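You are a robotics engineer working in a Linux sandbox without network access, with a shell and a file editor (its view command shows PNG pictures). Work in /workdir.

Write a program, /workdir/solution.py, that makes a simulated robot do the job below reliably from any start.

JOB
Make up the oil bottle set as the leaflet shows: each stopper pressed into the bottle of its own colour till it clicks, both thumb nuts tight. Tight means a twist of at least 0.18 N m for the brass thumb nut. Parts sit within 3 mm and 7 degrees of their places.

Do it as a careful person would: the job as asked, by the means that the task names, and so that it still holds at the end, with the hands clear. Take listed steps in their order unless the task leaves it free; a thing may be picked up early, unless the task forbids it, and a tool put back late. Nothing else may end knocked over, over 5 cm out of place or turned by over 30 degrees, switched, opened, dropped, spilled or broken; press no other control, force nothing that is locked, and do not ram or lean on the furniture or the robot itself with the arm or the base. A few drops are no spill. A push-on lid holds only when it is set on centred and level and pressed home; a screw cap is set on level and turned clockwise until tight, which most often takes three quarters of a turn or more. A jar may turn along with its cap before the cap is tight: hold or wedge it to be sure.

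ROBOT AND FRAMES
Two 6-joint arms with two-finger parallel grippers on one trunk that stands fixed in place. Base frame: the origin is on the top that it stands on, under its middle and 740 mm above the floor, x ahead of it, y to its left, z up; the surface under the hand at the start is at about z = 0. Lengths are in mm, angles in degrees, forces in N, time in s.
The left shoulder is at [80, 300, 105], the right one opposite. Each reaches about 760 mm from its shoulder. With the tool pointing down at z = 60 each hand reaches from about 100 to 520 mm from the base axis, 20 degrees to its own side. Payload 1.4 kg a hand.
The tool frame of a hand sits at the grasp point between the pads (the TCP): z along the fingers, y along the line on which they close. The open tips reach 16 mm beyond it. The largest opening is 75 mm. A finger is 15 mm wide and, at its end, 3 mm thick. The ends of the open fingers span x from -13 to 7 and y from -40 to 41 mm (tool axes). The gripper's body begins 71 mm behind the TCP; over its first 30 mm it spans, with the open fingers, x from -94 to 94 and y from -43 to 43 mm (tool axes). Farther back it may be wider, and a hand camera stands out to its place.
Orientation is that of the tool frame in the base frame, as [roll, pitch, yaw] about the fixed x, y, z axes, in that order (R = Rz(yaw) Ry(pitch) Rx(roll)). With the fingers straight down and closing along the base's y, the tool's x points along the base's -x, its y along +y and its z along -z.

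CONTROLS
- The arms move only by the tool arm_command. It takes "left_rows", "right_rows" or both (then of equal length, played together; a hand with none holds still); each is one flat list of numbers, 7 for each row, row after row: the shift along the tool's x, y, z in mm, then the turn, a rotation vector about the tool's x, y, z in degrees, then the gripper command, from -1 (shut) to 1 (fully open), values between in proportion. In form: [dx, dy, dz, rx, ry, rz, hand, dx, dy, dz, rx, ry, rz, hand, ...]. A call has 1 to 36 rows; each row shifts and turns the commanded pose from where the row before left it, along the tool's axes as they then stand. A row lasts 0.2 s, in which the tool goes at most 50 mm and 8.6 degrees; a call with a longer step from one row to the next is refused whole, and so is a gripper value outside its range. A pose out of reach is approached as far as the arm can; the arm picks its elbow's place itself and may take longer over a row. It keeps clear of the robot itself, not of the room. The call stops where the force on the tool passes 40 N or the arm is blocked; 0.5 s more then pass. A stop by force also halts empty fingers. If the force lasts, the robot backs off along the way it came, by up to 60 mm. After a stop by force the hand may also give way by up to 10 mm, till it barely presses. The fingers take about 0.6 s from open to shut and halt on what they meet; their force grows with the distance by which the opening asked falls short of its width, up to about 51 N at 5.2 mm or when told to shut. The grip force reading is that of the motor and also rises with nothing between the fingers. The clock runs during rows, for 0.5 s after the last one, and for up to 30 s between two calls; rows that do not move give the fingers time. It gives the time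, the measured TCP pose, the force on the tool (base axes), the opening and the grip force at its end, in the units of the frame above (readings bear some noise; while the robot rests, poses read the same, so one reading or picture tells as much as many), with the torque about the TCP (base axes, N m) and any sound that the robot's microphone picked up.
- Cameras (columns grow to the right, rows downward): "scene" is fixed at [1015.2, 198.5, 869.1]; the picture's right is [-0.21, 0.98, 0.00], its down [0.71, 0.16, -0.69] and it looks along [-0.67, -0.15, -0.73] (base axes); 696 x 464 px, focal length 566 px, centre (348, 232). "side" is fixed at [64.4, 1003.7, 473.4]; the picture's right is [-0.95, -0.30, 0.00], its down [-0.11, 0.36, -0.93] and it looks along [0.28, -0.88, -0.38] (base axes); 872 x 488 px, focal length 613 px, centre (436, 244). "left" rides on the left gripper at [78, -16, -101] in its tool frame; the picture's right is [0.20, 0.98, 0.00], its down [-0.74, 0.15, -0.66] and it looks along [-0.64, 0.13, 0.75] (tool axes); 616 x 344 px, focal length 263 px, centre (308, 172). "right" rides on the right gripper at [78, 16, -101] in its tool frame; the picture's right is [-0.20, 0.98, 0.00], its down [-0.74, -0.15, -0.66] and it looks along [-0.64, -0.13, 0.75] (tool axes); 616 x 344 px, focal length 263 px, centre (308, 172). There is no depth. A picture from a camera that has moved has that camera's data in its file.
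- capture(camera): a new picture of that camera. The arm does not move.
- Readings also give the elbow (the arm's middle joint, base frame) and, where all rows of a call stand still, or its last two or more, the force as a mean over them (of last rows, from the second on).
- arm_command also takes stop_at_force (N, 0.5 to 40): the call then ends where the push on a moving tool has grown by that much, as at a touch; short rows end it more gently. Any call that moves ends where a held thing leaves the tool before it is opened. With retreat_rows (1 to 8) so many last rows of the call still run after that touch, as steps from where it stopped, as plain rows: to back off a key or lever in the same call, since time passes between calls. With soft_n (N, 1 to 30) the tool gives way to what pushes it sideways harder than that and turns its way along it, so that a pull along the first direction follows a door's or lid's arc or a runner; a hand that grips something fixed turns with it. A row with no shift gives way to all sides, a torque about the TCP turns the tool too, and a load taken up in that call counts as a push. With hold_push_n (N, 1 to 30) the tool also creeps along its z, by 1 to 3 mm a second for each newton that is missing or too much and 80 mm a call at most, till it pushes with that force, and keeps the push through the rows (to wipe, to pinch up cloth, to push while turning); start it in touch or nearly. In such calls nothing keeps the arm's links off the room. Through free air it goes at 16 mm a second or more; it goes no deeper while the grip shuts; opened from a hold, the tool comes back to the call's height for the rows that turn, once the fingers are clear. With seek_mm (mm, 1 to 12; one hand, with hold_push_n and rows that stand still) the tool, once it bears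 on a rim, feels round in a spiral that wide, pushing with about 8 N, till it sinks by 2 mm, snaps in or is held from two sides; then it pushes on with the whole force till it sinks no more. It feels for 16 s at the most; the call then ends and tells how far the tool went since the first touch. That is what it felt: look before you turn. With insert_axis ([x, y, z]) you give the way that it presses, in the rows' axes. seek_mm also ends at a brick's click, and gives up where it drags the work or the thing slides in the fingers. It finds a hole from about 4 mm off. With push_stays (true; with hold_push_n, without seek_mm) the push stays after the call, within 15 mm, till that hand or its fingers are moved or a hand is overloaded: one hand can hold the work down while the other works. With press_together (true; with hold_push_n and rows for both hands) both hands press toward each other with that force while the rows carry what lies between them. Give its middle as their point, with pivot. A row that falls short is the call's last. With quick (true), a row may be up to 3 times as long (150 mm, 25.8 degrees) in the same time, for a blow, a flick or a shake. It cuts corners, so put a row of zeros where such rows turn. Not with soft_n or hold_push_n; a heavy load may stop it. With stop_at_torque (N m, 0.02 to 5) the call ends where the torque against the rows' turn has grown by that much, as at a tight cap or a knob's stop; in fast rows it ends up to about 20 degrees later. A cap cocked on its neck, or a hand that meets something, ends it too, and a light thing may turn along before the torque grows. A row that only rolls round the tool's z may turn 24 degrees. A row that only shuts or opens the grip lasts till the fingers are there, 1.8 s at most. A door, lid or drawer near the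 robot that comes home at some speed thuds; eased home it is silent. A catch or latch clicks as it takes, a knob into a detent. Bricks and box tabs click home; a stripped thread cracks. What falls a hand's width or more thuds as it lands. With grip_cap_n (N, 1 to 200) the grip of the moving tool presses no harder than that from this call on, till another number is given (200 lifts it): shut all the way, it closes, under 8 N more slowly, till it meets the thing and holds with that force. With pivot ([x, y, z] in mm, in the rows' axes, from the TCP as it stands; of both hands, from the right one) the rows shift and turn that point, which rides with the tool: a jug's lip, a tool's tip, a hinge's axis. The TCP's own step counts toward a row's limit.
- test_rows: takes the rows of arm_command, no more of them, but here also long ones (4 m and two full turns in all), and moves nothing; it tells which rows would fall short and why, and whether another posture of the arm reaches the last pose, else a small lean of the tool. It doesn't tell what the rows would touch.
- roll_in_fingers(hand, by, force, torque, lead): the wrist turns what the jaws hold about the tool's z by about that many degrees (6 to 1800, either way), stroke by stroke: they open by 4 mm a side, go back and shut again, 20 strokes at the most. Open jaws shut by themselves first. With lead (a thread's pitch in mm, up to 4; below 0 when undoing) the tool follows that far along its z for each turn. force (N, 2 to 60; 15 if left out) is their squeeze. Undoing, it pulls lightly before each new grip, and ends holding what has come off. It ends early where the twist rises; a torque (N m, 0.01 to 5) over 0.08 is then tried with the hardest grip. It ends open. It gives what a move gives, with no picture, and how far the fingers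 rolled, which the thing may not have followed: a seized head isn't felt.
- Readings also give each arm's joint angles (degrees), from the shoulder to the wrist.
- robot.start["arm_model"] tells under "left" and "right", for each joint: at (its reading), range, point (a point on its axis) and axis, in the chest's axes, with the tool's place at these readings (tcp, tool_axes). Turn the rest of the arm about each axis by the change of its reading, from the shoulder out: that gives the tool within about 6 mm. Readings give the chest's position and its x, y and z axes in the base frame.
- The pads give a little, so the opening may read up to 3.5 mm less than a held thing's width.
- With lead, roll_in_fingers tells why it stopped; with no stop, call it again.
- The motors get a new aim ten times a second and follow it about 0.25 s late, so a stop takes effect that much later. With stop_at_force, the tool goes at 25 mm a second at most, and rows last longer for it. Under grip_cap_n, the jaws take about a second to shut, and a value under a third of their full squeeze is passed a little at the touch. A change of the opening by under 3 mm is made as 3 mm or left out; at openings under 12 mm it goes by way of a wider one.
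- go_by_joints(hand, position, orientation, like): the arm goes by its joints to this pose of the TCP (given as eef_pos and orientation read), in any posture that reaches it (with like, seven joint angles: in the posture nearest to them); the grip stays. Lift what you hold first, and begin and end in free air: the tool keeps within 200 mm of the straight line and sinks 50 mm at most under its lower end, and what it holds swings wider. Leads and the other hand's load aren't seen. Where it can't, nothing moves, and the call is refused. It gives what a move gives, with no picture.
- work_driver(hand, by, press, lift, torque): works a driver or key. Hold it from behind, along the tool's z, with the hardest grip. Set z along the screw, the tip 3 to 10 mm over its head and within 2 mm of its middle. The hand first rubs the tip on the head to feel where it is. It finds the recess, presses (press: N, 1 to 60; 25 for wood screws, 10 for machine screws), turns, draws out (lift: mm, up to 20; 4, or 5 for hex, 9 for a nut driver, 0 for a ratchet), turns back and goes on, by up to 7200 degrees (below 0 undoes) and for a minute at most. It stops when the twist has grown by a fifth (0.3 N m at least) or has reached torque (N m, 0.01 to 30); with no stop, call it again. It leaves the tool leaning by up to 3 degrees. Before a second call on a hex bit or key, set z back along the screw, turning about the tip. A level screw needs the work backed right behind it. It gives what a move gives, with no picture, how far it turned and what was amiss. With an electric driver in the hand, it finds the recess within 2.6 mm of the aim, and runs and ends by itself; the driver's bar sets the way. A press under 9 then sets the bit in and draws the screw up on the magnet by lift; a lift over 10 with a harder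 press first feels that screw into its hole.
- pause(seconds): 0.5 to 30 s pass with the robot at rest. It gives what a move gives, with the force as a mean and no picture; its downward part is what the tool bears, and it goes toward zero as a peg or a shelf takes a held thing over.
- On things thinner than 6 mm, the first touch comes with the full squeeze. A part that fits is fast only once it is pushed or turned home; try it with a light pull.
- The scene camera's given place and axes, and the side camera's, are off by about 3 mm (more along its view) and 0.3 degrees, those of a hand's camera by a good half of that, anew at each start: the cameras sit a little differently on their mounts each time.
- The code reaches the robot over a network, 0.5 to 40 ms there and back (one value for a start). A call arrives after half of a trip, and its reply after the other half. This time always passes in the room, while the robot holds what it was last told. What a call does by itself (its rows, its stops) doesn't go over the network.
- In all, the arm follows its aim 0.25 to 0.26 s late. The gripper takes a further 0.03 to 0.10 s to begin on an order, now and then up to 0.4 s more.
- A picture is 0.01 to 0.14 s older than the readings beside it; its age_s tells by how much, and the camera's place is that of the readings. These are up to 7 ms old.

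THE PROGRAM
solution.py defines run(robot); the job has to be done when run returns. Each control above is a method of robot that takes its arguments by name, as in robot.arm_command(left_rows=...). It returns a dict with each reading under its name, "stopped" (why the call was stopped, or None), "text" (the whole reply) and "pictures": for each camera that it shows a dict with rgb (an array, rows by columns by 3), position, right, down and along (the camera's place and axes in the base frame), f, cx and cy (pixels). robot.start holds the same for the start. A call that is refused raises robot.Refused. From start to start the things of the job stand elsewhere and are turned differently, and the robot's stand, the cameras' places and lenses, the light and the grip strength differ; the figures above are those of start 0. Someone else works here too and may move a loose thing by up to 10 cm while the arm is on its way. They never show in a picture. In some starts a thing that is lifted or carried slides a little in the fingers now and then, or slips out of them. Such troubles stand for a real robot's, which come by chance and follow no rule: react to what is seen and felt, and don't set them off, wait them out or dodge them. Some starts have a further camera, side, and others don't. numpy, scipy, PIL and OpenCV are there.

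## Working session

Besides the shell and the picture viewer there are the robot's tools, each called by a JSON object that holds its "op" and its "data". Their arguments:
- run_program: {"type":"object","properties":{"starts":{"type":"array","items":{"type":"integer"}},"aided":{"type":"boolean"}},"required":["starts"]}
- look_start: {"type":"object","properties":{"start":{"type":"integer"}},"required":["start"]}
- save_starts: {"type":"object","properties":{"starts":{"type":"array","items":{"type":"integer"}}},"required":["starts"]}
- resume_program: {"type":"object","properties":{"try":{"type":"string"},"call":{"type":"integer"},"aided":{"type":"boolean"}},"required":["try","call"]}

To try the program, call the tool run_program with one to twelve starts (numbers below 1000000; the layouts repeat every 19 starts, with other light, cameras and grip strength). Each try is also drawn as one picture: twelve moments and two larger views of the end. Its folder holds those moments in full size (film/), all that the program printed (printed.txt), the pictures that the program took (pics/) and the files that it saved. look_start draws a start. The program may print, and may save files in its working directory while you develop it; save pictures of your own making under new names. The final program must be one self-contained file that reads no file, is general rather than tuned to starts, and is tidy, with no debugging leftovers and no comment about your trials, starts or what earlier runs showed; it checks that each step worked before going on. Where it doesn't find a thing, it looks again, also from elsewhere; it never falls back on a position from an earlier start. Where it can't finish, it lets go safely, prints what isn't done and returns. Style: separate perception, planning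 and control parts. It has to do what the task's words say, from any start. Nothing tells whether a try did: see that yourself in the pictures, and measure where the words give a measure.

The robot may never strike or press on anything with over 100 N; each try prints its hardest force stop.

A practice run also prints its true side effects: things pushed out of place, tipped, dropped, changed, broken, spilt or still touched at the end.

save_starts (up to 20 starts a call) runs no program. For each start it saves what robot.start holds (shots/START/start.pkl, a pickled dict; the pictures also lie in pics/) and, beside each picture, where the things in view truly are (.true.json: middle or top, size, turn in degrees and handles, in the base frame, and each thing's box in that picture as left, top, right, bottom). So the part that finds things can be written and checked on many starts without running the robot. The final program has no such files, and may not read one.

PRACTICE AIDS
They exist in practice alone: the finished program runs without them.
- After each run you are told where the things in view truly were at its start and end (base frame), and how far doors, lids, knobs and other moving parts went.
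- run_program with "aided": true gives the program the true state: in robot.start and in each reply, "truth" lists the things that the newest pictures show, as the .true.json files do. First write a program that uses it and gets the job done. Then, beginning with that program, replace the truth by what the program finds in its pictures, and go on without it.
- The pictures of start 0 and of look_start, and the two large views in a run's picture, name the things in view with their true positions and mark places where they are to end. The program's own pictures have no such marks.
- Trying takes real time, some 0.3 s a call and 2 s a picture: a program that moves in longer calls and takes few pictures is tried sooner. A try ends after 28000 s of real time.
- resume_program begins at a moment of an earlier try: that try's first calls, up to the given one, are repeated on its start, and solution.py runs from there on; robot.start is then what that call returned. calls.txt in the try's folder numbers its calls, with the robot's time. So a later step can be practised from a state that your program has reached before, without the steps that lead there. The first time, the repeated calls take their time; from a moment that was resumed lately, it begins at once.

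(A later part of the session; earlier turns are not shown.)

```bash
cd /workdir && cat src/a_head.py src/b_shapes.py
```

```text
"""Makes up the oil bottle set."""
import collections
import contextlib
import functools
import itertools
import re

import cv2
import numpy as np
from scipy.linalg import block_diag
from scipy.sparse.csgraph import dijkstra
from scipy.spatial import ConvexHull
from scipy.spatial.distance import cdist
from scipy.spatial.transform import Rotation

# ======================================================================
# Geometry
# ======================================================================
RAD = np.pi / 180
UP = np.array([0.0, 0.0, 1.0])


def unit(v):
    v = np.asarray(v, float)
    return v / np.maximum(np.linalg.norm(v, axis=-1, keepdims=True), 1e-12)


def dot(a, b):
    return (a * b).sum(-1)


def rot(vector):
    return Rotation.from_rotvec(np.array(vector, float)).as_matrix()


def rotvec(matrix):
    return Rotation.from_matrix(matrix).as_rotvec()


def frame(rotation=None, place=(0, 0, 0)):
    """A 4 x 4 pose (or a stack of them)."""
    rotation = np.eye(3) if rotation is None else rotation
    place = np.asarray(place, float)
    pose = np.zeros(np.broadcast_shapes(rotation.shape[:-2], place.shape[:-1]) + (4, 4))
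    pose[..., :3, :3] = rotation
    pose[..., :3, 3] = place
    pose[..., 3, 3] = 1
    return pose


def shift(x=0.0, y=0.0, z=0.0):
    return frame(None, (x, y, z))


def turn(axis, angle):
    """The pose of a turn about coordinate axis 0, 1 or 2."""
    pose = np.zeros(np.shape(angle) + (4, 4)) + np.eye(4)
    i, j = (axis + 1) % 3, (axis + 2) % 3
    pose[..., i, i] = pose[..., j, j] = np.cos(angle)
    pose[..., j, i], pose[..., i, j] = np.sin(angle), -np.sin(angle)
    return pose


def inverse(pose):
    back = np.swapaxes(pose[..., :3, :3], -1, -2)
    return frame(back, -(back @ pose[..., :3, 3:])[..., 0])


def carry(pose, points):
    """Points taken from a pose's own axes into those of its parent."""
    points = np.asarray(points, float)
    if points.ndim == 1:
        return pose[..., :3, :3] @ points + pose[..., :3, 3]
    return points @ np.swapaxes(pose[..., :3, :3], -1, -2) + pose[..., None, :3, 3]


def nudged(pose, step):
    """The pose after a step (turn, shift) given in its own axes."""
    return pose @ frame(rot(step[:3]), step[3:])


def step_between(first, second):
    """The step (turn, shift) in the first pose's axes that leads to the second."""
    change = inverse(first) @ second
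    return np.concatenate([rotvec(change[..., :3, :3]), change[..., :3, 3]], -1)


def yaw_of(pose):
    return np.arctan2(pose[1, 0], pose[0, 0])


def wrapped(angle, period=2 * np.pi):
    return (angle + period / 2) % period - period / 2


def adjoint(pose):
    """Takes a step in a pose's own axes into those of its parent."""
    rotation = pose[:3, :3]
    return np.block([[rotation, np.zeros((3, 3))],
                     [np.cross(pose[:3, 3], rotation.T).T, rotation]])


def spread(degrees, millimetres):
    """The covariance of a step with these standard deviations."""
    return np.diag(np.r_[np.ones(3) * degrees * RAD, np.ones(3) * millimetres] ** 2)


def moved(pose, by):
    """The pose shifted along its parent's axes."""
    return frame(None, by) @ pose
# ======================================================================
# Shapes of the parts
# ======================================================================
class Solid:
    """A convex piece of a shape."""

    def __init__(self, points):
        self.points = np.asarray(points, float)
        planes = ConvexHull(self.points).equations
        self.planes = planes[np.unique(planes.round(4), axis=0, return_index=True)[1]]
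        self.middle = (self.points.min(0) + self.points.max(0)) / 2
        self.radius = np.linalg.norm(self.points - self.middle, axis=1).max()

    def depth(self, points):
        """About the distance of points from the surface, below zero inside."""
        return (points @ self.planes[:, :3].T + self.planes[:, 3]).max(-1)

    def hides(self, points, eye, grow):
        """Which points the piece, grown by so many mm, hides from the eye."""
        sight = eye - points
        part = np.clip(dot(self.middle - points, sight) / dot(sight, sight), 0, 1)
        miss = points + part[:, None] * sight - self.middle
        hidden = dot(miss, miss) < (self.radius + abs(grow)) ** 2
        if hidden.any():
            start = points[hidden] @ self.planes[:, :3].T + self.planes[:, 3] - grow
            rate = sight[hidden] @ self.planes[:, :3].T
            cross = -start / np.where(np.abs(rate) < 1e-9, 1e-9, rate)
            enter = np.where(rate <= -1e-9, cross, 0).max(1)
            leave = np.where(rate > -1e-9, cross, 1).min(1)
            hidden[hidden] = np.maximum(enter, 0) < np.minimum(leave, 1)
        return hidden


def corners(low, high):
    return np.array(list(itertools.product(*zip(low, high))), float)


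def circle(count):
    angle = (np.arange(count) + 0.5) * 2 * np.pi / count
    return np.stack([np.cos(angle), np.sin(angle), 0 * angle], 1)


def section(count, square):
    """Outward directions round a circle or a rounded square, and the square's own points."""
    out = circle(count)
    if not square:
        return out, 0 * out
    corner, flat = out[:count // 4:2], np.linspace(0.8, -0.8, 7)[:, None]
    out = np.vstack([corner, 0 * flat + (0, 1, 0)])
    flat = np.vstack([np.sign(corner), flat * (1, 0, 0) + (0, 1, 0)])
    return [np.vstack(carry(turn(2, np.arange(4) * np.pi / 2), part)) for part in (out, flat)]


def mirrored(low, high, axes=(0, 1)):
    signs = itertools.product(*[(1, -1) if k in axes else (1,) for k in range(3)])
    return [(np.multiply(low, sign), np.multiply(high, sign)) for sign in signs]


class Shape:
    """Solids, sharp edges and smooth skins of a thing, in its own axes.

    An edge sample is a row of point, tangent, the normals of its two faces and
    its paint.  A skin is a grid of points with their normals."""

    def __init__(self):
        self.solids, self.skins = [], []
        self.edges = np.zeros((0, 13))

    def _edge(self, points, tangent, first, second, paint):
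        rows = np.broadcast_arrays(points, tangent, first, second)
        rows = np.hstack([*rows, np.full((len(points), 1), PAINTS.index(paint))])
        self.edges = np.vstack([self.edges, rows])

    def boxes(self, boxes, paint, spacing=3.0):
        """Adds boxes (low corner, high corner) as one piece, without seams."""
        solids = [Solid(corners(*box)) for box in boxes]
        self.solids += solids
        axes = np.eye(3)
        for box, along, sides in itertools.product(boxes, range(3), np.ndindex(2, 2)):
            low, high = np.sort(np.array(box, float), axis=0)
            count = max(1, int((high - low)[along] / spacing))
            points = np.zeros((count, 3))
            points[:, along] = low[along] + (np.arange(count) + 0.5) * (high - low)[along] / count
            normals = []
            for axis, side in zip(((along + 1) % 3, (along + 2) % 3), sides):
                points[:, axis] = (low, high)[side][axis]
                normals.append(axes[axis] * (2 * side - 1))
            filled = [np.min([s.depth(points + 0.2 * (a * normals[0] + b * normals[1]))
                              for s in solids], 0) < 0 for a, b in ((1, -1), (-1, 1), (1, 1))]
            self._edge(points[~np.any(filled, 0)], axes[along], *normals, paint)
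            for k in (0, 1):
                hollow = filled[k] & filled[2] & ~filled[1 - k]
                self._edge(points[hollow], axes[along], -normals[k], normals[1 - k], "crease")
        return self

    def rim(self, radius, z, first, second, paint, at=(0, 0, 0), square=0.0):
        """Adds a round edge between two faces with normals (outward, up)."""
        out, flat = section(4 * int(np.clip(radius * 0.8, 4, 14)), square)
        points = np.add(at, radius * out + square * flat + z * UP)
        faces = [out * a + UP * b for a, b in (first, second)]
        self._edge(points, np.cross(UP, out), *faces, paint)
        return self

    def turned(self, profile, paint, at=(0, 0, 0)):
        """Adds a turned body.  Its profile runs up the outside in rows of radius, height
        and, where the section is a rounded square, half the length of its flats."""
        rows = np.array([(*row, 0)[:3] for row in profile], float)
        run = np.diff(rows, axis=0)
        normal = unit(np.stack([run[:, 1], -run[:, 0] - run[:, 2]], 1))
        sharp = dot(normal[:-1], normal[1:]) < np.cos(48 * RAD)
        for k in np.flatnonzero(sharp):
            convex = normal[k, 0] * normal[k + 1, 1] > normal[k, 1] * normal[k + 1, 0]
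            self.rim(*rows[k + 1, :2], normal[k], normal[k + 1], paint if convex else "crease",
                     at, rows[k + 1, 2])
        out, flat = section(48, rows[:, 2].any())
        for piece in np.split(np.arange(len(run)), np.flatnonzero(sharp) + 1):
            levels = []
            for k in piece:
                count = max(2, int(np.hypot(*run[k, :2]) / 2.0))
                levels += [rows[k] + run[k] * (n + 0.5) / count for n in range(count)]
            radius, z, square = np.array(levels).T[:, :, None, None]
            if np.ptp(z) > 1 and radius.max() > 0 and run[piece, 1].sum() > 0:
                grid = np.add(at, radius * out + square * flat + z * UP)
                rise = np.gradient(grid, axis=0)
                self.skins.append((grid, unit(np.cross(np.cross(UP, out), rise)),
                                   PAINTS.index(paint)))
        return self

    def plug(self, profile, at=(0, 0, 0)):
        """Adds the convex solid round a turned profile."""
        out = circle(16)
        self.solids.append(Solid(np.vstack([
            np.add(at, row[0] * out + row[1] * UP + (*row, 0)[2] * np.sign(out))
            for row in profile])))
        return self

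    def tube(self, inner, outer, low, high):
        out = circle(12)
        for pair in zip(out, np.roll(out, 1, 0)):
            self.solids.append(Solid([r * o + z * UP for o in pair for r in (inner * 1.03, outer)
                                      for z in (low, high)]))
        return self

    def join(self, other, at):
        """Adds the solids and sharp edges of another shape."""
        self.solids += [Solid(solid.points + at) for solid in other.solids]
        self.edges = np.vstack([self.edges, other.edges + np.r_[at, np.zeros(10)]])
        return self

    def outline(self, eye):
        """The edges that face an eye: points, the normals of the planes through them and the
        eye (pointing off the thing), their paints, and whether each lies on the silhouette."""
        points, tangent, first, second = (self.edges[:, k:k + 3] for k in (0, 3, 6, 9))
        paint = self.edges[:, 12].astype(int)
        sight = unit(eye - points)
        facing = np.stack([dot(first, sight), dot(second, sight)])
        hollow = paint == CREASE
        seen = np.where(hollow, facing.min(0) > 0.15, facing.max(0) > 0.02)
        seen &= (facing.min(0) < 0.02) & (paint != FAINT) | (facing.min(0) > 0.12)
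        across = np.cross(tangent, sight)
        seen &= dot(across, across) > 0.04
        across = unit(across) * np.where(dot(across, first + second) < 0, -1, 1)[:, None]
        found = [(points[seen], across[seen], paint[seen], (facing.min(0) < 0.02)[seen])]
        for grid, normal, colour in self.skins:
            lean = dot(normal, eye - grid)
            for axis in (0, 1):
                here = np.nonzero(lean * np.roll(lean, -1, axis) < 0)
                if axis == 0:
                    here = tuple(index[here[0] < len(lean) - 1] for index in here)
                beside = list(here)
                beside[axis] = (here[axis] + 1) % lean.shape[axis]
                beside = tuple(beside)
                part = (lean[here] / (lean[here] - lean[beside]))[:, None]
                found.append((grid[here] + part * (grid[beside] - grid[here]),
                              unit(normal[here] + part * (normal[beside] - normal[here])),
                              np.full(len(part), colour), np.ones(len(part), bool)))
        return [np.concatenate(column) for column in zip(*found)]


CREASE, FAINT = 0, 1
PAINTS = ("crease", "faint", "oak", "beech", "brass", "pale", "dark", "green", "blue", "black", "white")
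STUDS = (-82, 82)
THREAD_PITCH, THREAD_LENGTH = 1.0, 6.8


def caddy_shape():
    boxes = [((-94, -68, 0), (94, 68, 9)),
             *mirrored((2.6, 57, 1), (68, 68, 45)), *mirrored((-9, 62.6, 1), (9, 68, 45), [1]),
             *mirrored((57, 3.4, 1), (68, 68, 45)), *mirrored((62.6, -9, 1), (68, 9, 45), [0]),
             *mirrored((73.4, -10.5, 1), (90.8, 10.5, 184.2), [0])]
    shape, stud = Shape().boxes(boxes, "oak"), [(2.9, 184.2), (2.9, 208), (2.1, 209.1), (0, 209.1)]
    for x in STUDS:
        shape.turned(stud, "brass", (x, 0, 0)).plug(stud[:3], (x, 0, 0))
    return shape


def bottle_shape(paint):
    body = [(7.5, 2.5, 17.3), (7.5, 81, 17.3), (7.6, 85.5, 16.6), (8.5, 89, 13), (12, 94.5, 1.5)]
    neck = [(11.8, 97), (11.8, 128), (8.5, 128), (8.5, 100)]
    return (Shape().turned([(0, 2.5, 17.3), *body, *neck], paint).plug(body)
            .tube(8.5, 11.8, 92, 128))


def ring_shape(inner, outer, low, high, paint):
    middle = (inner, (low + high) / 2)
    profile = [middle, (inner, low), (outer, low), (outer, high), (inner, high), middle]
    return Shape().turned(profile, paint).tube(inner, outer, low, high)


def nut_shape():
    boss = [(0, 0), (6.6, 0), (6.6, 4)]
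    return ring_shape(3.2, 12.7, 4, 16, "brass").turned(boss, "brass").plug(boss[1:])


def stopper_shape(paint):
    head, cork = [(13.1, 0), (13.1, 12.8), (8.5, 17.6)], [(5.9, -16), (7.9, -12.6), (7.9, 0)]
    return (Shape().turned([(7.9, 0), *head, (0, 18)], paint).turned([(0, -16), *cork], "oak")
            .rim(13.1, 12.8, (1, 0), (0.7, 0.7), "faint").rim(8.4, 17.8, (0.7, 0.7), (0, 1), "faint")
            .rim(7.9, -0.1, (1, 0), (0, -1), "crease").plug(head).plug(cork))


def divider_shape(half, slot, band, paint):
    return Shape().boxes([((-61.5, -half, band[0]), (61.5, half, band[1])),
                          *mirrored((slot, -half, 0), (61.5, half, 56), [0])], paint)


def bar_shape(size, holes, radius, paint):
    shape = Shape().boxes([(np.multiply(size, (-0.5, -0.5, 0)), np.multiply(size, (0.5, 0.5, 1)))],
                          paint)
    for x in holes:
        shape.rim(radius, size[2], (0, 1), (-1, 0), paint, (x, 0, 0))
    return shape


def rest_shape():
    return Shape().boxes([((-66.7, -21.7, 0), (66.7, 21.7, 4)),
                          *mirrored((53.2, -21.7, 1), (66.7, 21.7, 23), [0])], "beech")


def leaflet_shape():
    shape = Shape().boxes([((-211, 0, 0), (211, 2, 299))], "white", 8)
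    return shape.join(Shape().boxes([((78, -0.5, 12), (175, 0, 83))], "oak", 5), (0, 0, 0))


class Kind:
    """A sort of thing.

    hull: boxes (low corner, high corner, radius of the upright edges) that hold it.
    rests: its poses on the table, but for their place and turn.
    turns: how many turns about its own z look alike.
    mark: a point of it and the paint that shows there."""

    def __init__(self, shape, hull, turns, mark, rests=(np.eye(4),), carries=(), most_lean=0,
                 weight=0.1):
        self.shape, self.turns, self.mark, self.rests = shape, turns, mark, rests
        self.most_lean, self.weight = most_lean, weight
        low, high, self.rounding = (np.array(column, float) for column in zip(*hull))
        self.middles, self.halves = (low + high) / 2, np.abs(high - low) / 2
        self.bounds = corners((self.middles - self.halves).min(0), (self.middles + self.halves).max(0))
        self.middle, self.size = self.bounds.mean(0), np.linalg.norm(np.ptp(self.bounds, axis=0))
        self.carries, self.loaded = carries, Shape().join(shape, (0, 0, 0)) if carries else shape
        for name, at in carries:
            self.loaded.join(KINDS[name].shape, at)

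    def balls(self):
        """Balls (middle, radius) that roughly fill the hull."""
        balls = []
        for middle, half in zip(self.middles, self.halves):
            radius = max(half.min(), half.max() / 9)
            spans = [np.linspace(-h, h, int(h / radius + 1.7)) for h in np.maximum(half - radius, 0)]
            balls += [(*(middle + at), radius * 1.1) for at in itertools.product(*spans)]
        return np.array(balls)

    def distance(self, points):
        """How far points in its axes lie outside the hull."""
        out = np.abs(points[..., None, :] - self.middles) - self.halves
        flat = out[..., :2] + self.rounding[:, None]
        flat = (np.linalg.norm(np.maximum(flat, 0), axis=-1) + np.minimum(flat.max(-1), 0)
                - self.rounding)
        high = out[..., 2]
        return (np.hypot(np.maximum(flat, 0), np.maximum(high, 0))
                + np.minimum(np.maximum(flat, high), 0)).min(-1)


def block(x, y, low, high, rounding=0, at=0):
    return (at - x, -y, low), (at + x, y, high), rounding


def disc(radius, low, high, at=0):
    return block(radius, radius, low, high, radius, at)


COLOURS = ("black", "green", "blue", "white")
KINDS = {}
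KINDS["caddy"] = Kind(caddy_shape(), [
    block(94, 68, 0, 9), *[(*box, 0) for box in mirrored((57, -68, 0), (68, 68, 45), [0])
                           + mirrored((-68, 57, 0), (68, 68, 45), [1])],
    *[block(9, 10.5, 0, 184.2, 0, x) for x in STUDS], *[disc(3, 184, 209, x) for x in STUDS]],
    2, ((0, 0, 30), "oak"), most_lean=15, weight=3.8)
KINDS["pale divider"] = Kind(divider_shape(3, 2.6, (0, 28), "pale"), [block(61.5, 3, 0, 56)],
                             2, ((0, 0, 20), "pale"), [shift(z=3) @ turn(0, np.pi / 2)])
KINDS["dark divider"] = Kind(divider_shape(2, 3.6, (28, 56), "dark"), [block(61.5, 2, 0, 56)],
                             2, ((0, 0, 36), "dark"), [shift(z=2) @ turn(0, np.pi / 2)])
KINDS["handle"] = Kind(bar_shape((192, 22, 12), STUDS, 4, "oak"), [block(96, 11, 0, 12)],
                       2, ((0, 0, 6), "oak"), weight=0.4)
KINDS["rack"] = Kind(bar_shape((150, 90, 20), (), 0, "beech"), [block(75, 45, 0, 20)],
                     1, ((0, 0, 20), "beech"),
                     carries=(("pale divider", (0, -24, 6)), ("dark divider", (0, 24, 6))))
KINDS["rest"] = Kind(rest_shape(), [block(67, 22, 0, 4), block(7, 22, 0, 23, 0, -60),
                                    block(7, 22, 0, 23, 0, 60)],
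                     2, ((0, 0, 29), "oak"), carries=(("handle", (0, 0, 23)),))
KINDS["block"] = Kind(bar_shape((210, 40, 24), (-78, -26, 26, 78), 9.5, "beech"),
                      [block(105, 20, 0, 24)], 2, ((0, 0, 24), "beech"))
KINDS["leaflet"] = Kind(leaflet_shape(), [((-212, -2, -5), (212, 30, 300), 0)],
                        1, ((126, 0, 48), "oak"), [turn(0, -29.5 * RAD)])
KINDS["collar"] = Kind(ring_shape(13.8, 19.9, 0, 11, "oak"), [disc(20, 0, 11)], 24, ((0, 0, 8), "oak"))
KINDS["nut"] = Kind(nut_shape(), [disc(13, 0, 16)], 24, ((0, 0, 12), "brass"), weight=0.4)
for _colour in COLOURS:
    KINDS[_colour + " bottle"] = Kind(
        bottle_shape(_colour), [block(25, 25, 0, 87, 7), block(19, 19, 80, 93, 10), disc(12, 90, 128)],
        4, ((0, 0, 50), _colour), most_lean=35, weight=2.3)
    KINDS[_colour + " stopper"] = Kind(
        stopper_shape(_colour), [disc(13.2, 0, 18), disc(8, -16, 0)], 24,
        ((0, 0, -8), "oak") if _colour in ("white", "black") else ((0, 0, 8), _colour),
        [shift(z=13.3) @ turn(1, 93 * RAD), shift(z=12.4) @ turn(1, 69 * RAD)])
```

```bash
cd /workdir && cat src/f_world.py
```

```text
# ======================================================================
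# Perception: finding and following the things
# ======================================================================
TABLE_LOW, TABLE_HIGH = np.array([-80, -760]), np.array([680, 760])
GROUND = np.mgrid[-60:681:20, -680:681:20, 8:9].reshape(3, -1).T
PADS = (0, 0, 6)
MAST = chain_of_balls((0, 0, 20), (0, 0, 700), 22, 32) + np.outer(np.arange(22) < 3, (0, 0, 0, 24))


class Thing(Node):
    """A thing on the table.  Its freedom is the covariance of the way that it can be nudged,
    its leeway how many times that a seat or the fingers allow.  Its fumbles are the arms that
    failed at it, each with the pose of its tool."""

    def __init__(self, belief, name):
        super().__init__(belief, None, np.eye(4), np.zeros((6, 6)))
        self.name, self.kind = name, KINDS[name]
        self.found, self.met, self.credit, self.leeway = False, False, 0.0, 0
        self.freedom, self.fumbles = np.zeros((6, 6)), []

    def middle(self):
        return carry(self.where(), self.kind.middle)

    def carriers(self):
        """The things that it rests on or in, from the lowest up."""
        return self.parent.carriers() + [self.parent] if isinstance(self.parent, Thing) else []

    def points(self):
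        """Some points all over it, in the room."""
        return carry(self.where(), (3 * self.kind.bounds + self.kind.middle) / 4)

    def telling(self, covariance):
        """A covariance without the spin that doesn't show on a round thing."""
        shows = np.array([1, 1, self.kind.turns < 24, 1, 1, 1])
        return covariance * np.outer(shows, shows)

    def theories(self, nudges):
        """What may have become of it: by how many mm it was nudged, how it turned in its own axes
        (or None), and the covariance of that turn."""
        theories = [(nudge, None, 0) for nudge in nudges]
        if self.kind.turns == 4 and self.where()[2, 2] > 0.7 and not self.carriers() and nudges[-1]:
            theories += [(nudges[-1] / 2, turn(2, angle * RAD), spread((0, 0, 7), 0))
                         for angle in (15, -15, 30, -30, 45)]
        if self.kind.turns == 24 and isinstance(self.parent, Arm) and nudges[-1]:
            pads = inverse(self.pose) @ shift(*PADS)
            theories += [(0.7, pads @ turn(1, angle * RAD) @ inverse(pads),
                          about(PADS, spread((0, 5, 0), (0.7, 0, 0.7)), self.pose))
                         for angle in (12, -12, 24, -24)]
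        return theories

    def put(self, parent, pose, covariance, freedom, leeway=10):
        self.belief.reset(self, parent, pose, self.telling(covariance))
        self.found = self.met = True
        self.credit, self.freedom, self.leeway = 1.0, self.telling(freedom), leeway


def level_spread(pose, degrees, millimetres):
    """A covariance in a pose's axes, from standard deviations along those of the room."""
    back = adjoint(frame(pose[:3, :3].T))
    return back @ spread(np.array(degrees), np.array(millimetres)) @ back.T


def sliding(pose, degrees=1.0, millimetres=1.0):
    return level_spread(pose, (0, 0, degrees), (millimetres, millimetres, 0))


def about(point, covariance, pose):
    """A covariance of steps about a point in the tool's axes, in the axes of a held thing."""
    change = adjoint(inverse(pose) @ shift(*point))
    return change @ covariance @ change.T


class World:
    """The robot's picture of its table."""

    def __init__(self, robot):
        self.robot, self.belief = robot, Belief()
        self.arms = {name: Arm(self.belief, name, robot.start) for name in SIDES}
        self.cameras = {name: Camera(self.belief, data, self.arms.get(name))
                        for name, data in robot.start["pictures"].items()}
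        names = ["caddy", "rack", "rest", "block", "leaflet", "pale divider", "dark divider", "handle",
                 *[colour + " bottle" for colour in COLOURS], *["collar"] * 4, *["nut"] * 2,
                 *[colour + " stopper" for colour in COLOURS]]
        self.things = [Thing(self.belief, name) for name in names]
        self.pictures_taken, self.pictures, self.blanks = 0, [], []
        self.coverage = np.zeros(len(GROUND))

    def __getitem__(self, name):
        return self.named(name)[0]

    def named(self, name):
        return [thing for thing in self.things if thing.name == name]

    def known(self):
        return [thing for thing in self.things
                if thing.found and all(carrier.found for carrier in thing.carriers())]

    def riders(self, thing):
        return [other for other in self.things if other.found and thing in other.carriers()]

    def partner(self, arm):
        return next(other for other in self.arms.values() if other is not arm)

    def read(self, readings):
        for arm in self.arms.values():
            arm.read(readings)

    def fence(self):
        """The corners of the ground that the arms stay over: a little more than the things take
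        up, as a wall may stand beside them."""
        places = np.array([(580, -300), (0, 0)] + [thing.middle()[:2] for thing in self.known()
                                                   if thing.name != "leaflet"])
        low, high = places.min(0), places.max(0)
        return ((-220, min(low[1] - 130, (low[1] + high[1]) / 2 - 590)),
                (high[0] + 70, max(high[1], 600) + 150))

    def robot_balls(self, arm, joints=None):
        middles, radii = arm_balls(arm.side, arm.bent(arm.joints if joints is None else joints),
                                   hand_balls(arm.side, round(arm.opening)))
        return np.c_[middles, radii]

    def photograph(self, name):
        camera = self.cameras[name]
        picture = camera.develop(self.robot.capture(camera=name)["pictures"][name])
        balls = np.vstack([MAST] + [self.robot_balls(arm)[:LINK_COUNT - 4 if arm is camera.parent else None]
                                    for arm in self.arms.values()])
        picture.balls = np.c_[carry(inverse(camera.where()), balls[:, :3]), 0.85 * balls[:, 3]]
        self.pictures_taken += 1
        return picture

    def faces(self, name, thing, reach=np.inf):
        """Whether a thing lies within a camera's picture, and no farther off than so much."""
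        camera = self.cameras[name]
        points = carry(inverse(camera.where()), thing.points())
        return Lens(camera.data, []).shows(points).any() and np.linalg.norm(points.mean(0)) < reach

    def scenery(self, picture, but=()):
        """The kinds of the known things and their poses in a picture's axes."""
        back = inverse(picture.camera.where())
        return [(thing.kind, back @ thing.where()) for thing in self.known() if thing not in but]

    def register(self, picture):
        """Brings a poorly known camera pose near the truth by all known things at once."""
        pose, covariance = self.belief.expect(None, picture.camera)
        if np.trace(covariance[:3, :3]) < (0.9 * RAD) ** 2:
            return
        seen = self.scenery(picture)
        whole = Contour(picture, KINDS["nut"].shape, shift(z=-100))
        for thing, (kind, place) in zip(self.known(), seen):
            others = [other for other in seen if other[1] is not place]
            whole.absorb(Contour(picture, kind.shape, place, others, int(kind.size / 2)), place)
        if len(whole) > 80:
            found, score = search(whole, np.eye(4), covariance, 3000)
            fit = Fit(whole, found, np.eye(4), covariance, (5, 4, 3))
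            if score > 0.35:
                step = step_between(fit.pose, np.eye(4))
                rough = fit.information / 30
                self.belief.observe(None, picture.camera, nudged(pose, step), rough)

    def contour(self, picture, thing, pose):
        """What a picture should show of a thing at a pose in the camera's axes."""
        riders, change = self.riders(thing), pose @ inverse(thing.where())
        others = [(rider.kind, change @ rider.where()) for rider in riders]
        return Contour(picture, thing.kind.shape, pose, others + self.scenery(picture, [thing, *riders]))

    def view_of(self, picture, thing):
        """A thing's contour where it is expected, or None if the picture shows too little of it."""
        contour = self.contour(picture, thing, self.belief.between(picture.camera, thing)[0])
        if len(contour) < 20:
            return None
        close = np.linalg.norm(carry(contour.pose, contour.points), axis=1).min() < 170
        return contour if contour.share > 0.12 or close and thing.name == "caddy" else None

    def measure(self, contour, thing, nudge):
        """Fits a thing to a picture and takes that in.  Gives the fit, or None if it is poor."""
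        picture = contour.picture
        pose, covariance = self.belief.expect(picture.camera, thing)
        if not contour.suits(pose):
            contour = self.contour(picture, thing, pose)
        if len(contour) >= 20:
            start = search(contour, pose, covariance, 1200 + int(60 * nudge))[0]
            if not contour.suits(start):
                contour = self.contour(picture, thing, start)
        if len(contour) < 20:
            return None
        fit = Fit(contour, start, pose, covariance)
        if fit.merit() < 0.5 or fit.length < 9 + nudge or fit.painted() < 0.15:
            return None
        self.belief.observe(picture.camera, thing, *fit.measurement())
        return fit

    def follow(self, pictures, thing, nudges=(0, 3)):
        """Fits a known thing to pictures of one moment, if need be allowing that it was nudged by
        some mm.  For each picture it gives the fit, False where the thing doesn't show as it
        should, or None without a good view."""
        views = [view for view in (self.view_of(picture, thing) for picture in pictures) if view]
        verdicts = dict.fromkeys(pictures)
        if not views:
            return verdicts
        share, weights = max(view.share for view in views), np.sqrt([view.length() for view in views])
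        weights /= weights.sum()
        leeway = np.inf if thing.parent is None else thing.leeway
        if thing.parent and all(view.picture.is_far_from(thing) for view in views):
            leeway = 0
        nudges = sorted({min(nudge, leeway, np.inf if share > 0.12 else 2) for nudge in nudges})
        inertia = 0.12 * weights.max() ** 2 * bool(thing.parent or share < 0.3)
        best = before = self.belief.snapshot()
        merit, found = 0.5, [None] * len(views)
        for nudge, change, looseness in thing.theories(nudges):
            cost = 0.06 * np.log1p(nudge) + 0.05 * (change is not None) + inertia * bool(nudge)
            if merit + cost > 0.9 or merit > 0.78 - inertia:
                continue
            if change is not None:
                self.belief.recast(thing, change)
            self.belief.loosen(thing, thing.freedom * (nudge ** 2 + 0.003) + looseness)
            fits = [self.measure(view, thing, nudge) for view in views]
            worth = weights @ [fit.merit() if fit else 0.35 for fit in fits] - cost
            if any(fits) and (worth > merit or not cost):
                best, merit, found = self.belief.snapshot(), max(worth, merit), fits
            self.belief.restore(before)
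        self.belief.restore(best)
        for view, fit in zip(views, found):
            verdicts[view.picture] = fit or (False if view.share > 0.45 else None)
        return verdicts

    def steady(self, picture, but, count):
        """Steadies a camera's pose by some large things that stand in its picture."""
        self.register(picture)
        back, sizes = inverse(picture.camera.where()), {}
        for thing in self.known():
            points = carry(back @ thing.where(), (thing.kind.bounds + thing.kind.middle) / 2)
            if thing not in but and thing.parent is None and thing.name != "leaflet":
                sizes[thing] = picture.shows(points).mean() * thing.kind.size / np.linalg.norm(points[0])
        for thing in sorted(sizes, key=sizes.get, reverse=True)[:count]:
            if sizes[thing] > 0.1:
                self.follow([picture], thing, (0,))

    def look(self, names, *focus, extras=2, nudges=(0, 3)):
        """Takes pictures with these cameras and follows some things in them.  Gives for each thing
        its best fit, False if it is missing, or None if no camera has a good view of it."""
        self.pictures, verdicts = [self.photograph(name) for name in names], {}
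        for picture in self.pictures:
            self.steady(picture, focus, extras)
        for thing in focus:
            base = verdicts.get((thing.carriers() or [None])[0], dict.fromkeys(self.pictures, True))
            verdicts[thing] = self.follow(
                [picture for picture, fit in base.items()
                 if fit or fit is None and not picture.is_far_from(thing)], thing, nudges)
        self.verdicts = verdicts
        return [max(fits.values(), key=lambda fit: fit.matched if fit else -(fit is None), default=None)
                for fits in verdicts.values()]

    def guesses(self, picture, kind, shape, rest, near):
        """Poses, in the room, at which a kind of thing roughly matches a picture; best first."""
        camera, (mark, paint) = picture.camera.where(), kind.mark
        blur = 2 if kind.size < 100 else 4
        pixels = np.argwhere(picture.blurred(paint, blur)[::blur + 1, ::blur + 1].T > 0.2) * (blur + 1)
        rays = picture.rays(pixels) @ camera[:3, :3].T
        mark = carry(rest, mark)
        places = camera[:3, 3] + rays * (mark[2] - camera[2, 3]) / np.minimum(rays[:, 2:], -1e-3)
        far = TABLE_HIGH + (150 if kind is KINDS["leaflet"] else 0, 0)
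        keep = ((places[:, :2] > TABLE_LOW) & (places[:, :2] < far)).all(1)
        if near is not None:
            keep &= np.linalg.norm(places[:, :2] - near[:2], axis=1) < near[2]
        back, others = inverse(camera), self.scenery(picture)
        keep[keep] = picture.shows(carry(back, places[keep]))
        keep[keep] = unhidden(carry(back, places[keep]), others)
        places, tiles = places[keep], pixels[keep] // (24 * blur) @ (1, 100)
        upright = rest[2, 2] > 0.99
        yaws = np.arange(0, 360 / kind.turns if upright else 360, 30 if blur == 2 else 12) * RAD
        if kind is KINDS["leaflet"]:
            yaws = np.arange(-126, -50, 6) * RAD
        found = []
        for tile in np.unique(tiles):
            best = (0.15, None)
            for yaw in yaws:
                poses = moved(turn(2, yaw) @ moved(rest, -mark), places[tiles == tile])
                contour = Contour(picture, shape, back @ poses[len(poses) // 2], most=50)
                if contour.share > 0.3:
                    scores = contour.scores(back @ poses, blur) * contour.share ** 0.3
                    best = max(best, (scores.max(), poses[scores.argmax()]), key=lambda item: item[0])
            if best[1] is not None:
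                found.append(best)
        return [pose for _, pose in sorted(found, key=lambda item: -item[0])]

    def find(self, picture, name, near=None):
        """Looks over a picture, or near a place (x, y, radius), for the missing things of a name."""
        missing, kind = [thing for thing in self.named(name) if not thing.found], KINDS[name]
        if not missing:
            return
        camera, doubt = self.belief.expect(None, picture.camera)
        shape, fits = kind.shape if missing[0].met else kind.loaded, []
        riders = [(rider.kind, inverse(missing[0].where()) @ rider.where())
                  for rider in self.riders(missing[0])]
        for rest, odds in zip(kind.rests, (1, 0.85, 0.85, 0.85)):
            for guess in self.guesses(picture, kind, shape, rest, near)[:len(missing) + 3]:
                pose = inverse(camera) @ guess
                back = adjoint(inverse(pose))
                wide = sliding(guess, 10 if kind.size < 100 else 5, 6) + back @ doubt @ back.T
                start = search(Contour(picture, shape, pose), pose, wide)[0]
                others = self.scenery(picture) + [(rider, start @ place) for rider, place in riders]
                contour = Contour(picture, shape, start, others)
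                if len(contour) > 20 and contour.share > (0.2 if riders else 0.35):
                    fit = Fit(contour, start, pose, wide)
                    score = contour.scores(fit.pose[None], 1)[0]
                    if fit.matched > 0.6 and fit.painted() > 0.35 and score > 0.5 and fit.length > 10:
                        fits.append((odds * score * contour.share ** 0.3, guess, fit))
        for _, guess, fit in sorted(fits, key=lambda item: -item[0]):
            place = camera @ fit.pose
            refuted = fit.pose[2, 3] > 400 and any(
                blank == name and np.linalg.norm(place[:2, 3] - at[:2]) < 18 for blank, at in self.blanks)
            if missing and not refuted and self.is_vacant(kind, place):
                missing.sort(key=lambda thing: np.linalg.norm(thing.middle() - place[:3, 3]))
                self.admit(missing.pop(0), guess, picture, fit)

    def is_vacant(self, kind, pose):
        points = carry(pose, np.vstack([kind.middles, (kind.bounds + kind.middle) / 2]))
        return all(thing.kind.distance(carry(inverse(thing.where()), points)).min() > -1
                   for thing in self.known()) and np.hypot(*pose[:2, 3]) > 60

    def admit(self, thing, guess, picture, fit):
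        """Takes a thing that was found, and what it carries, into the filter."""
        lying, before, met = guess[2, 2] < 0.99, thing.where(), thing.met
        doubt = level_spread(guess, 0.5 if lying else 0.05, 0.3 if lying else 0.05)
        thing.put(None, guess, sliding(guess, 30, 50) + doubt, sliding(guess, 50 / thing.kind.size))
        self.belief.observe(picture.camera, thing, *fit.measurement())
        if met and thing.kind.turns == 2 and dot(before[:3, 0], thing.pose[:3, 0]) < 0:
            self.belief.recast(thing, turn(2, np.pi))
        for name, at in () if met else thing.kind.carries:
            self[name].put(thing, shift(*at), spread((1.5, 0.1, 0.4), (0.8, 0.6, 0.2)),
                           spread((1, 0.1, 0.3), (1, 0.5, 0.1)))

    def lose(self, thing):
        """Notes that a thing isn't where it was taken to be; it stays an obstacle on the table."""
        fallen = thing.parent is not None
        self.belief.hand_over(thing, None)
        thing.found = False
        if fallen:
            thing.pose = moved(thing.pose, -UP * carry(thing.pose, thing.kind.bounds)[:, 2].min())
        self.coverage *= ramp(np.linalg.norm(GROUND - thing.middle(), axis=1), 120, 400)

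    def note_grasp(self, arm, thing, hold):
        """Notes that the fingers centre a thing and turn it square to them as they shut."""
        before = self.belief.between(arm, thing)[0]
        spins = thing.kind.turns > 2 and abs(hold[2, 1]) < 0.5
        if spins:
            hold = turn(2, yaw_of(inverse(before) @ inverse(hold))) @ hold
        step = step_between(np.eye(4), before @ hold) * (0, 1, 0, 1, 0, 1)
        pose = nudged(np.eye(4), step) @ inverse(hold)
        doubt = about(PADS, spread((0.8, 2, 0.8), (1.2, 0.5, 1.2)), pose)
        freedom = spread((0.2, 1, 0.2), (0.25, 0.1, 0.25))
        for way in arm.where()[2, :3], pose[:3, 2]:
            freedom[3:, 3:] += 0.3 * np.outer(*[way * (1, 0, 1)] * 2)
        thing.put(arm, pose, doubt + spread((0, 0, 3 * spins), 0), about(PADS, freedom, pose))

    def note_touch(self, arm):
        """Allows for what gives way when an arm bears down on something."""
        arm.strain(1.5)

    def note_bump(self, thing, seat):
        """Allows for what may shift when a held thing bears on the rim of a seat."""
        self.belief.loosen(thing, thing.freedom * 0.5)
        self.belief.loosen(seat.support, seat.support.freedom * 0.1)

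    def note_inside(self, thing, seat):
        """Notes that a held thing is within its play of a seat, sideways."""
        pose = self.belief.between(seat.support, thing)[0]
        pose[:2, 3] = seat.pose[:2, 3]
        self.belief.observe(seat.support, thing, pose,
                            np.diag([0, 0, 0, 1, 1, 0]) / (0.3 + 0.7 * seat.play) ** 2)

    def note_release(self, thing, seat, spin):
        """Notes that a thing lies in a seat, turned so about its own z."""
        pose = seat.pose @ spin
        loose = sliding(pose, 60 * seat.play / thing.kind.size, seat.play)
        tipping = level_spread(pose, (0.3, 0.3, 0), (0.3, 0.3, 0.6))
        if seat.support is None:
            self.belief.hand_over(thing, None)
            change = step_between(pose, thing.pose)
            turned = np.arctan2(dot(change[:3], pose[2, :3]), 1)
            pose = frame(turn(2, turned)[:3, :3] @ pose[:3, :3], (*thing.pose[:2, 3], pose[2, 3]))
            thing.put(None, pose, loose + tipping * 0.1, sliding(pose, 50 / thing.kind.size))
        else:
            thing.put(seat.support, pose, loose + tipping * 0.2, loose, 1)

    def note_turn(self, nut, seat, angle):
        """Notes that a nut was turned down its thread."""
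        left = nut.pose[2, 3] - seat.pose[2, 3] + THREAD_LENGTH
        nut.pose = nut.pose @ shift(z=-np.clip(left, 0, THREAD_PITCH * angle / (2 * np.pi)))
        self.belief.loosen(nut, spread(0, (0, 0, 0.3)))

    def judge(self, thing, fit):
        """Keeps count of how often a thing was seen and missed, and gives it up if need be."""
        if fit is not None:
            thing.credit = min(thing.credit + 1, 3) if fit else thing.credit - 1.2
        if thing.credit < 0:
            self.lose(thing)

    def recheck(self, name, thing, extras=2):
        """Looks at a thing on the table from near, and afresh round it if it doesn't show as it
        should.  Tells whether it is found; None without a good view."""
        fit = self.look([name], thing, extras=extras, nudges=(0, 3, 10))[0]
        if fit is None or fit and fit.matched > 0.75:
            return fit and True
        thing.found = False
        self.find(self.pictures[0], thing.name, (*thing.middle()[:2], 25 if fit else 140))
        if not thing.found and not fit:
            self.blanks.append((thing.name, thing.where()[:3, 3]))
            self.lose(thing)
        thing.found |= bool(fit)
        return thing.found

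    def inspect(self, name):
        """Takes a picture, checks all known things in it and looks for the missing ones."""
        self.look([name], extras=3)
        picture, fits = self.pictures[0], {}
        for thing in self.known():
            if all(fits.get(carrier) for carrier in thing.carriers()[:1]):
                nudges = (0, 3, 12, 45) if thing.kind.size > 150 else (0, 3)
                fits[thing] = self.follow([picture], thing, nudges)[picture]
                if thing.parent is None:
                    self.judge(thing, fits[thing])
        for thing in {thing.name: thing for thing in self.things}.values():
            if thing.met or thing.name not in ("pale divider", "dark divider", "handle"):
                self.find(picture, thing.name)
        seen = carry(inverse(picture.camera.where()), GROUND)
        sharpness = np.minimum(picture.focal / np.linalg.norm(seen, axis=1), 1) ** 2
        self.coverage += sharpness * (picture.shows(seen) & unhidden(seen, self.scenery(picture)))
        return picture

    def unseen_place(self):
        """The middle of the part of the table where missing things most likely lie."""
        likely = np.exp(-((np.abs(GROUND[:, :2] - (340, 0)) / (330, 600)) ** 4).sum(1))
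        for thing in self.things:
            if thing.met and not thing.found:
                likely += 8 * np.exp(-(np.linalg.norm((GROUND - thing.middle())[:, :2], axis=1) / 90) ** 2)
        for thing in self.known():
            likely *= thing.kind.distance(carry(inverse(thing.where()), GROUND)) > 4
        likely *= np.exp(-4 * self.coverage) * (np.hypot(GROUND[:, 0], GROUND[:, 1]) > 60)
        nearness = np.exp(-(cdist(GROUND, GROUND) / 90) ** 2)
        weights = likely * nearness[(nearness @ likely).argmax()]
        return GROUND[np.argsort(-weights)[:14]]

    def label_votes(self, picture):
        """Above zero if the picture shows the caddy's label along its -y, below zero if along +y."""
        caddy, votes = self["caddy"], 0.0
        pose = self.belief.between(picture.camera, caddy)[0]
        others = self.scenery(picture, [caddy])
        for side in (-1, 1):
            redness = []
            for xs in ((-15, -9, -3, 3, 9, 15), (-46, -40, -34, 34, 40, 46)):
                points = carry(pose, [(x, 68.5 * side, z) for x in xs for z in (23, 26, 29)])
                facing = dot(unit(points), pose[:3, 1] * side) < -0.2
                points = points[facing & picture.shows(points) & unhidden(points, others)]
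                if len(points) > 5:
                    tones = sample(picture.tones(), picture.project(points)[None])[0]
                    redness.append(np.median(tones[:, 1] + 0.5 * tones[:, 2]))
            if len(redness) == 2:
                votes -= side * np.clip((redness[0] - redness[1] - 0.2) / 0.15, -1, 1)
        return votes
```

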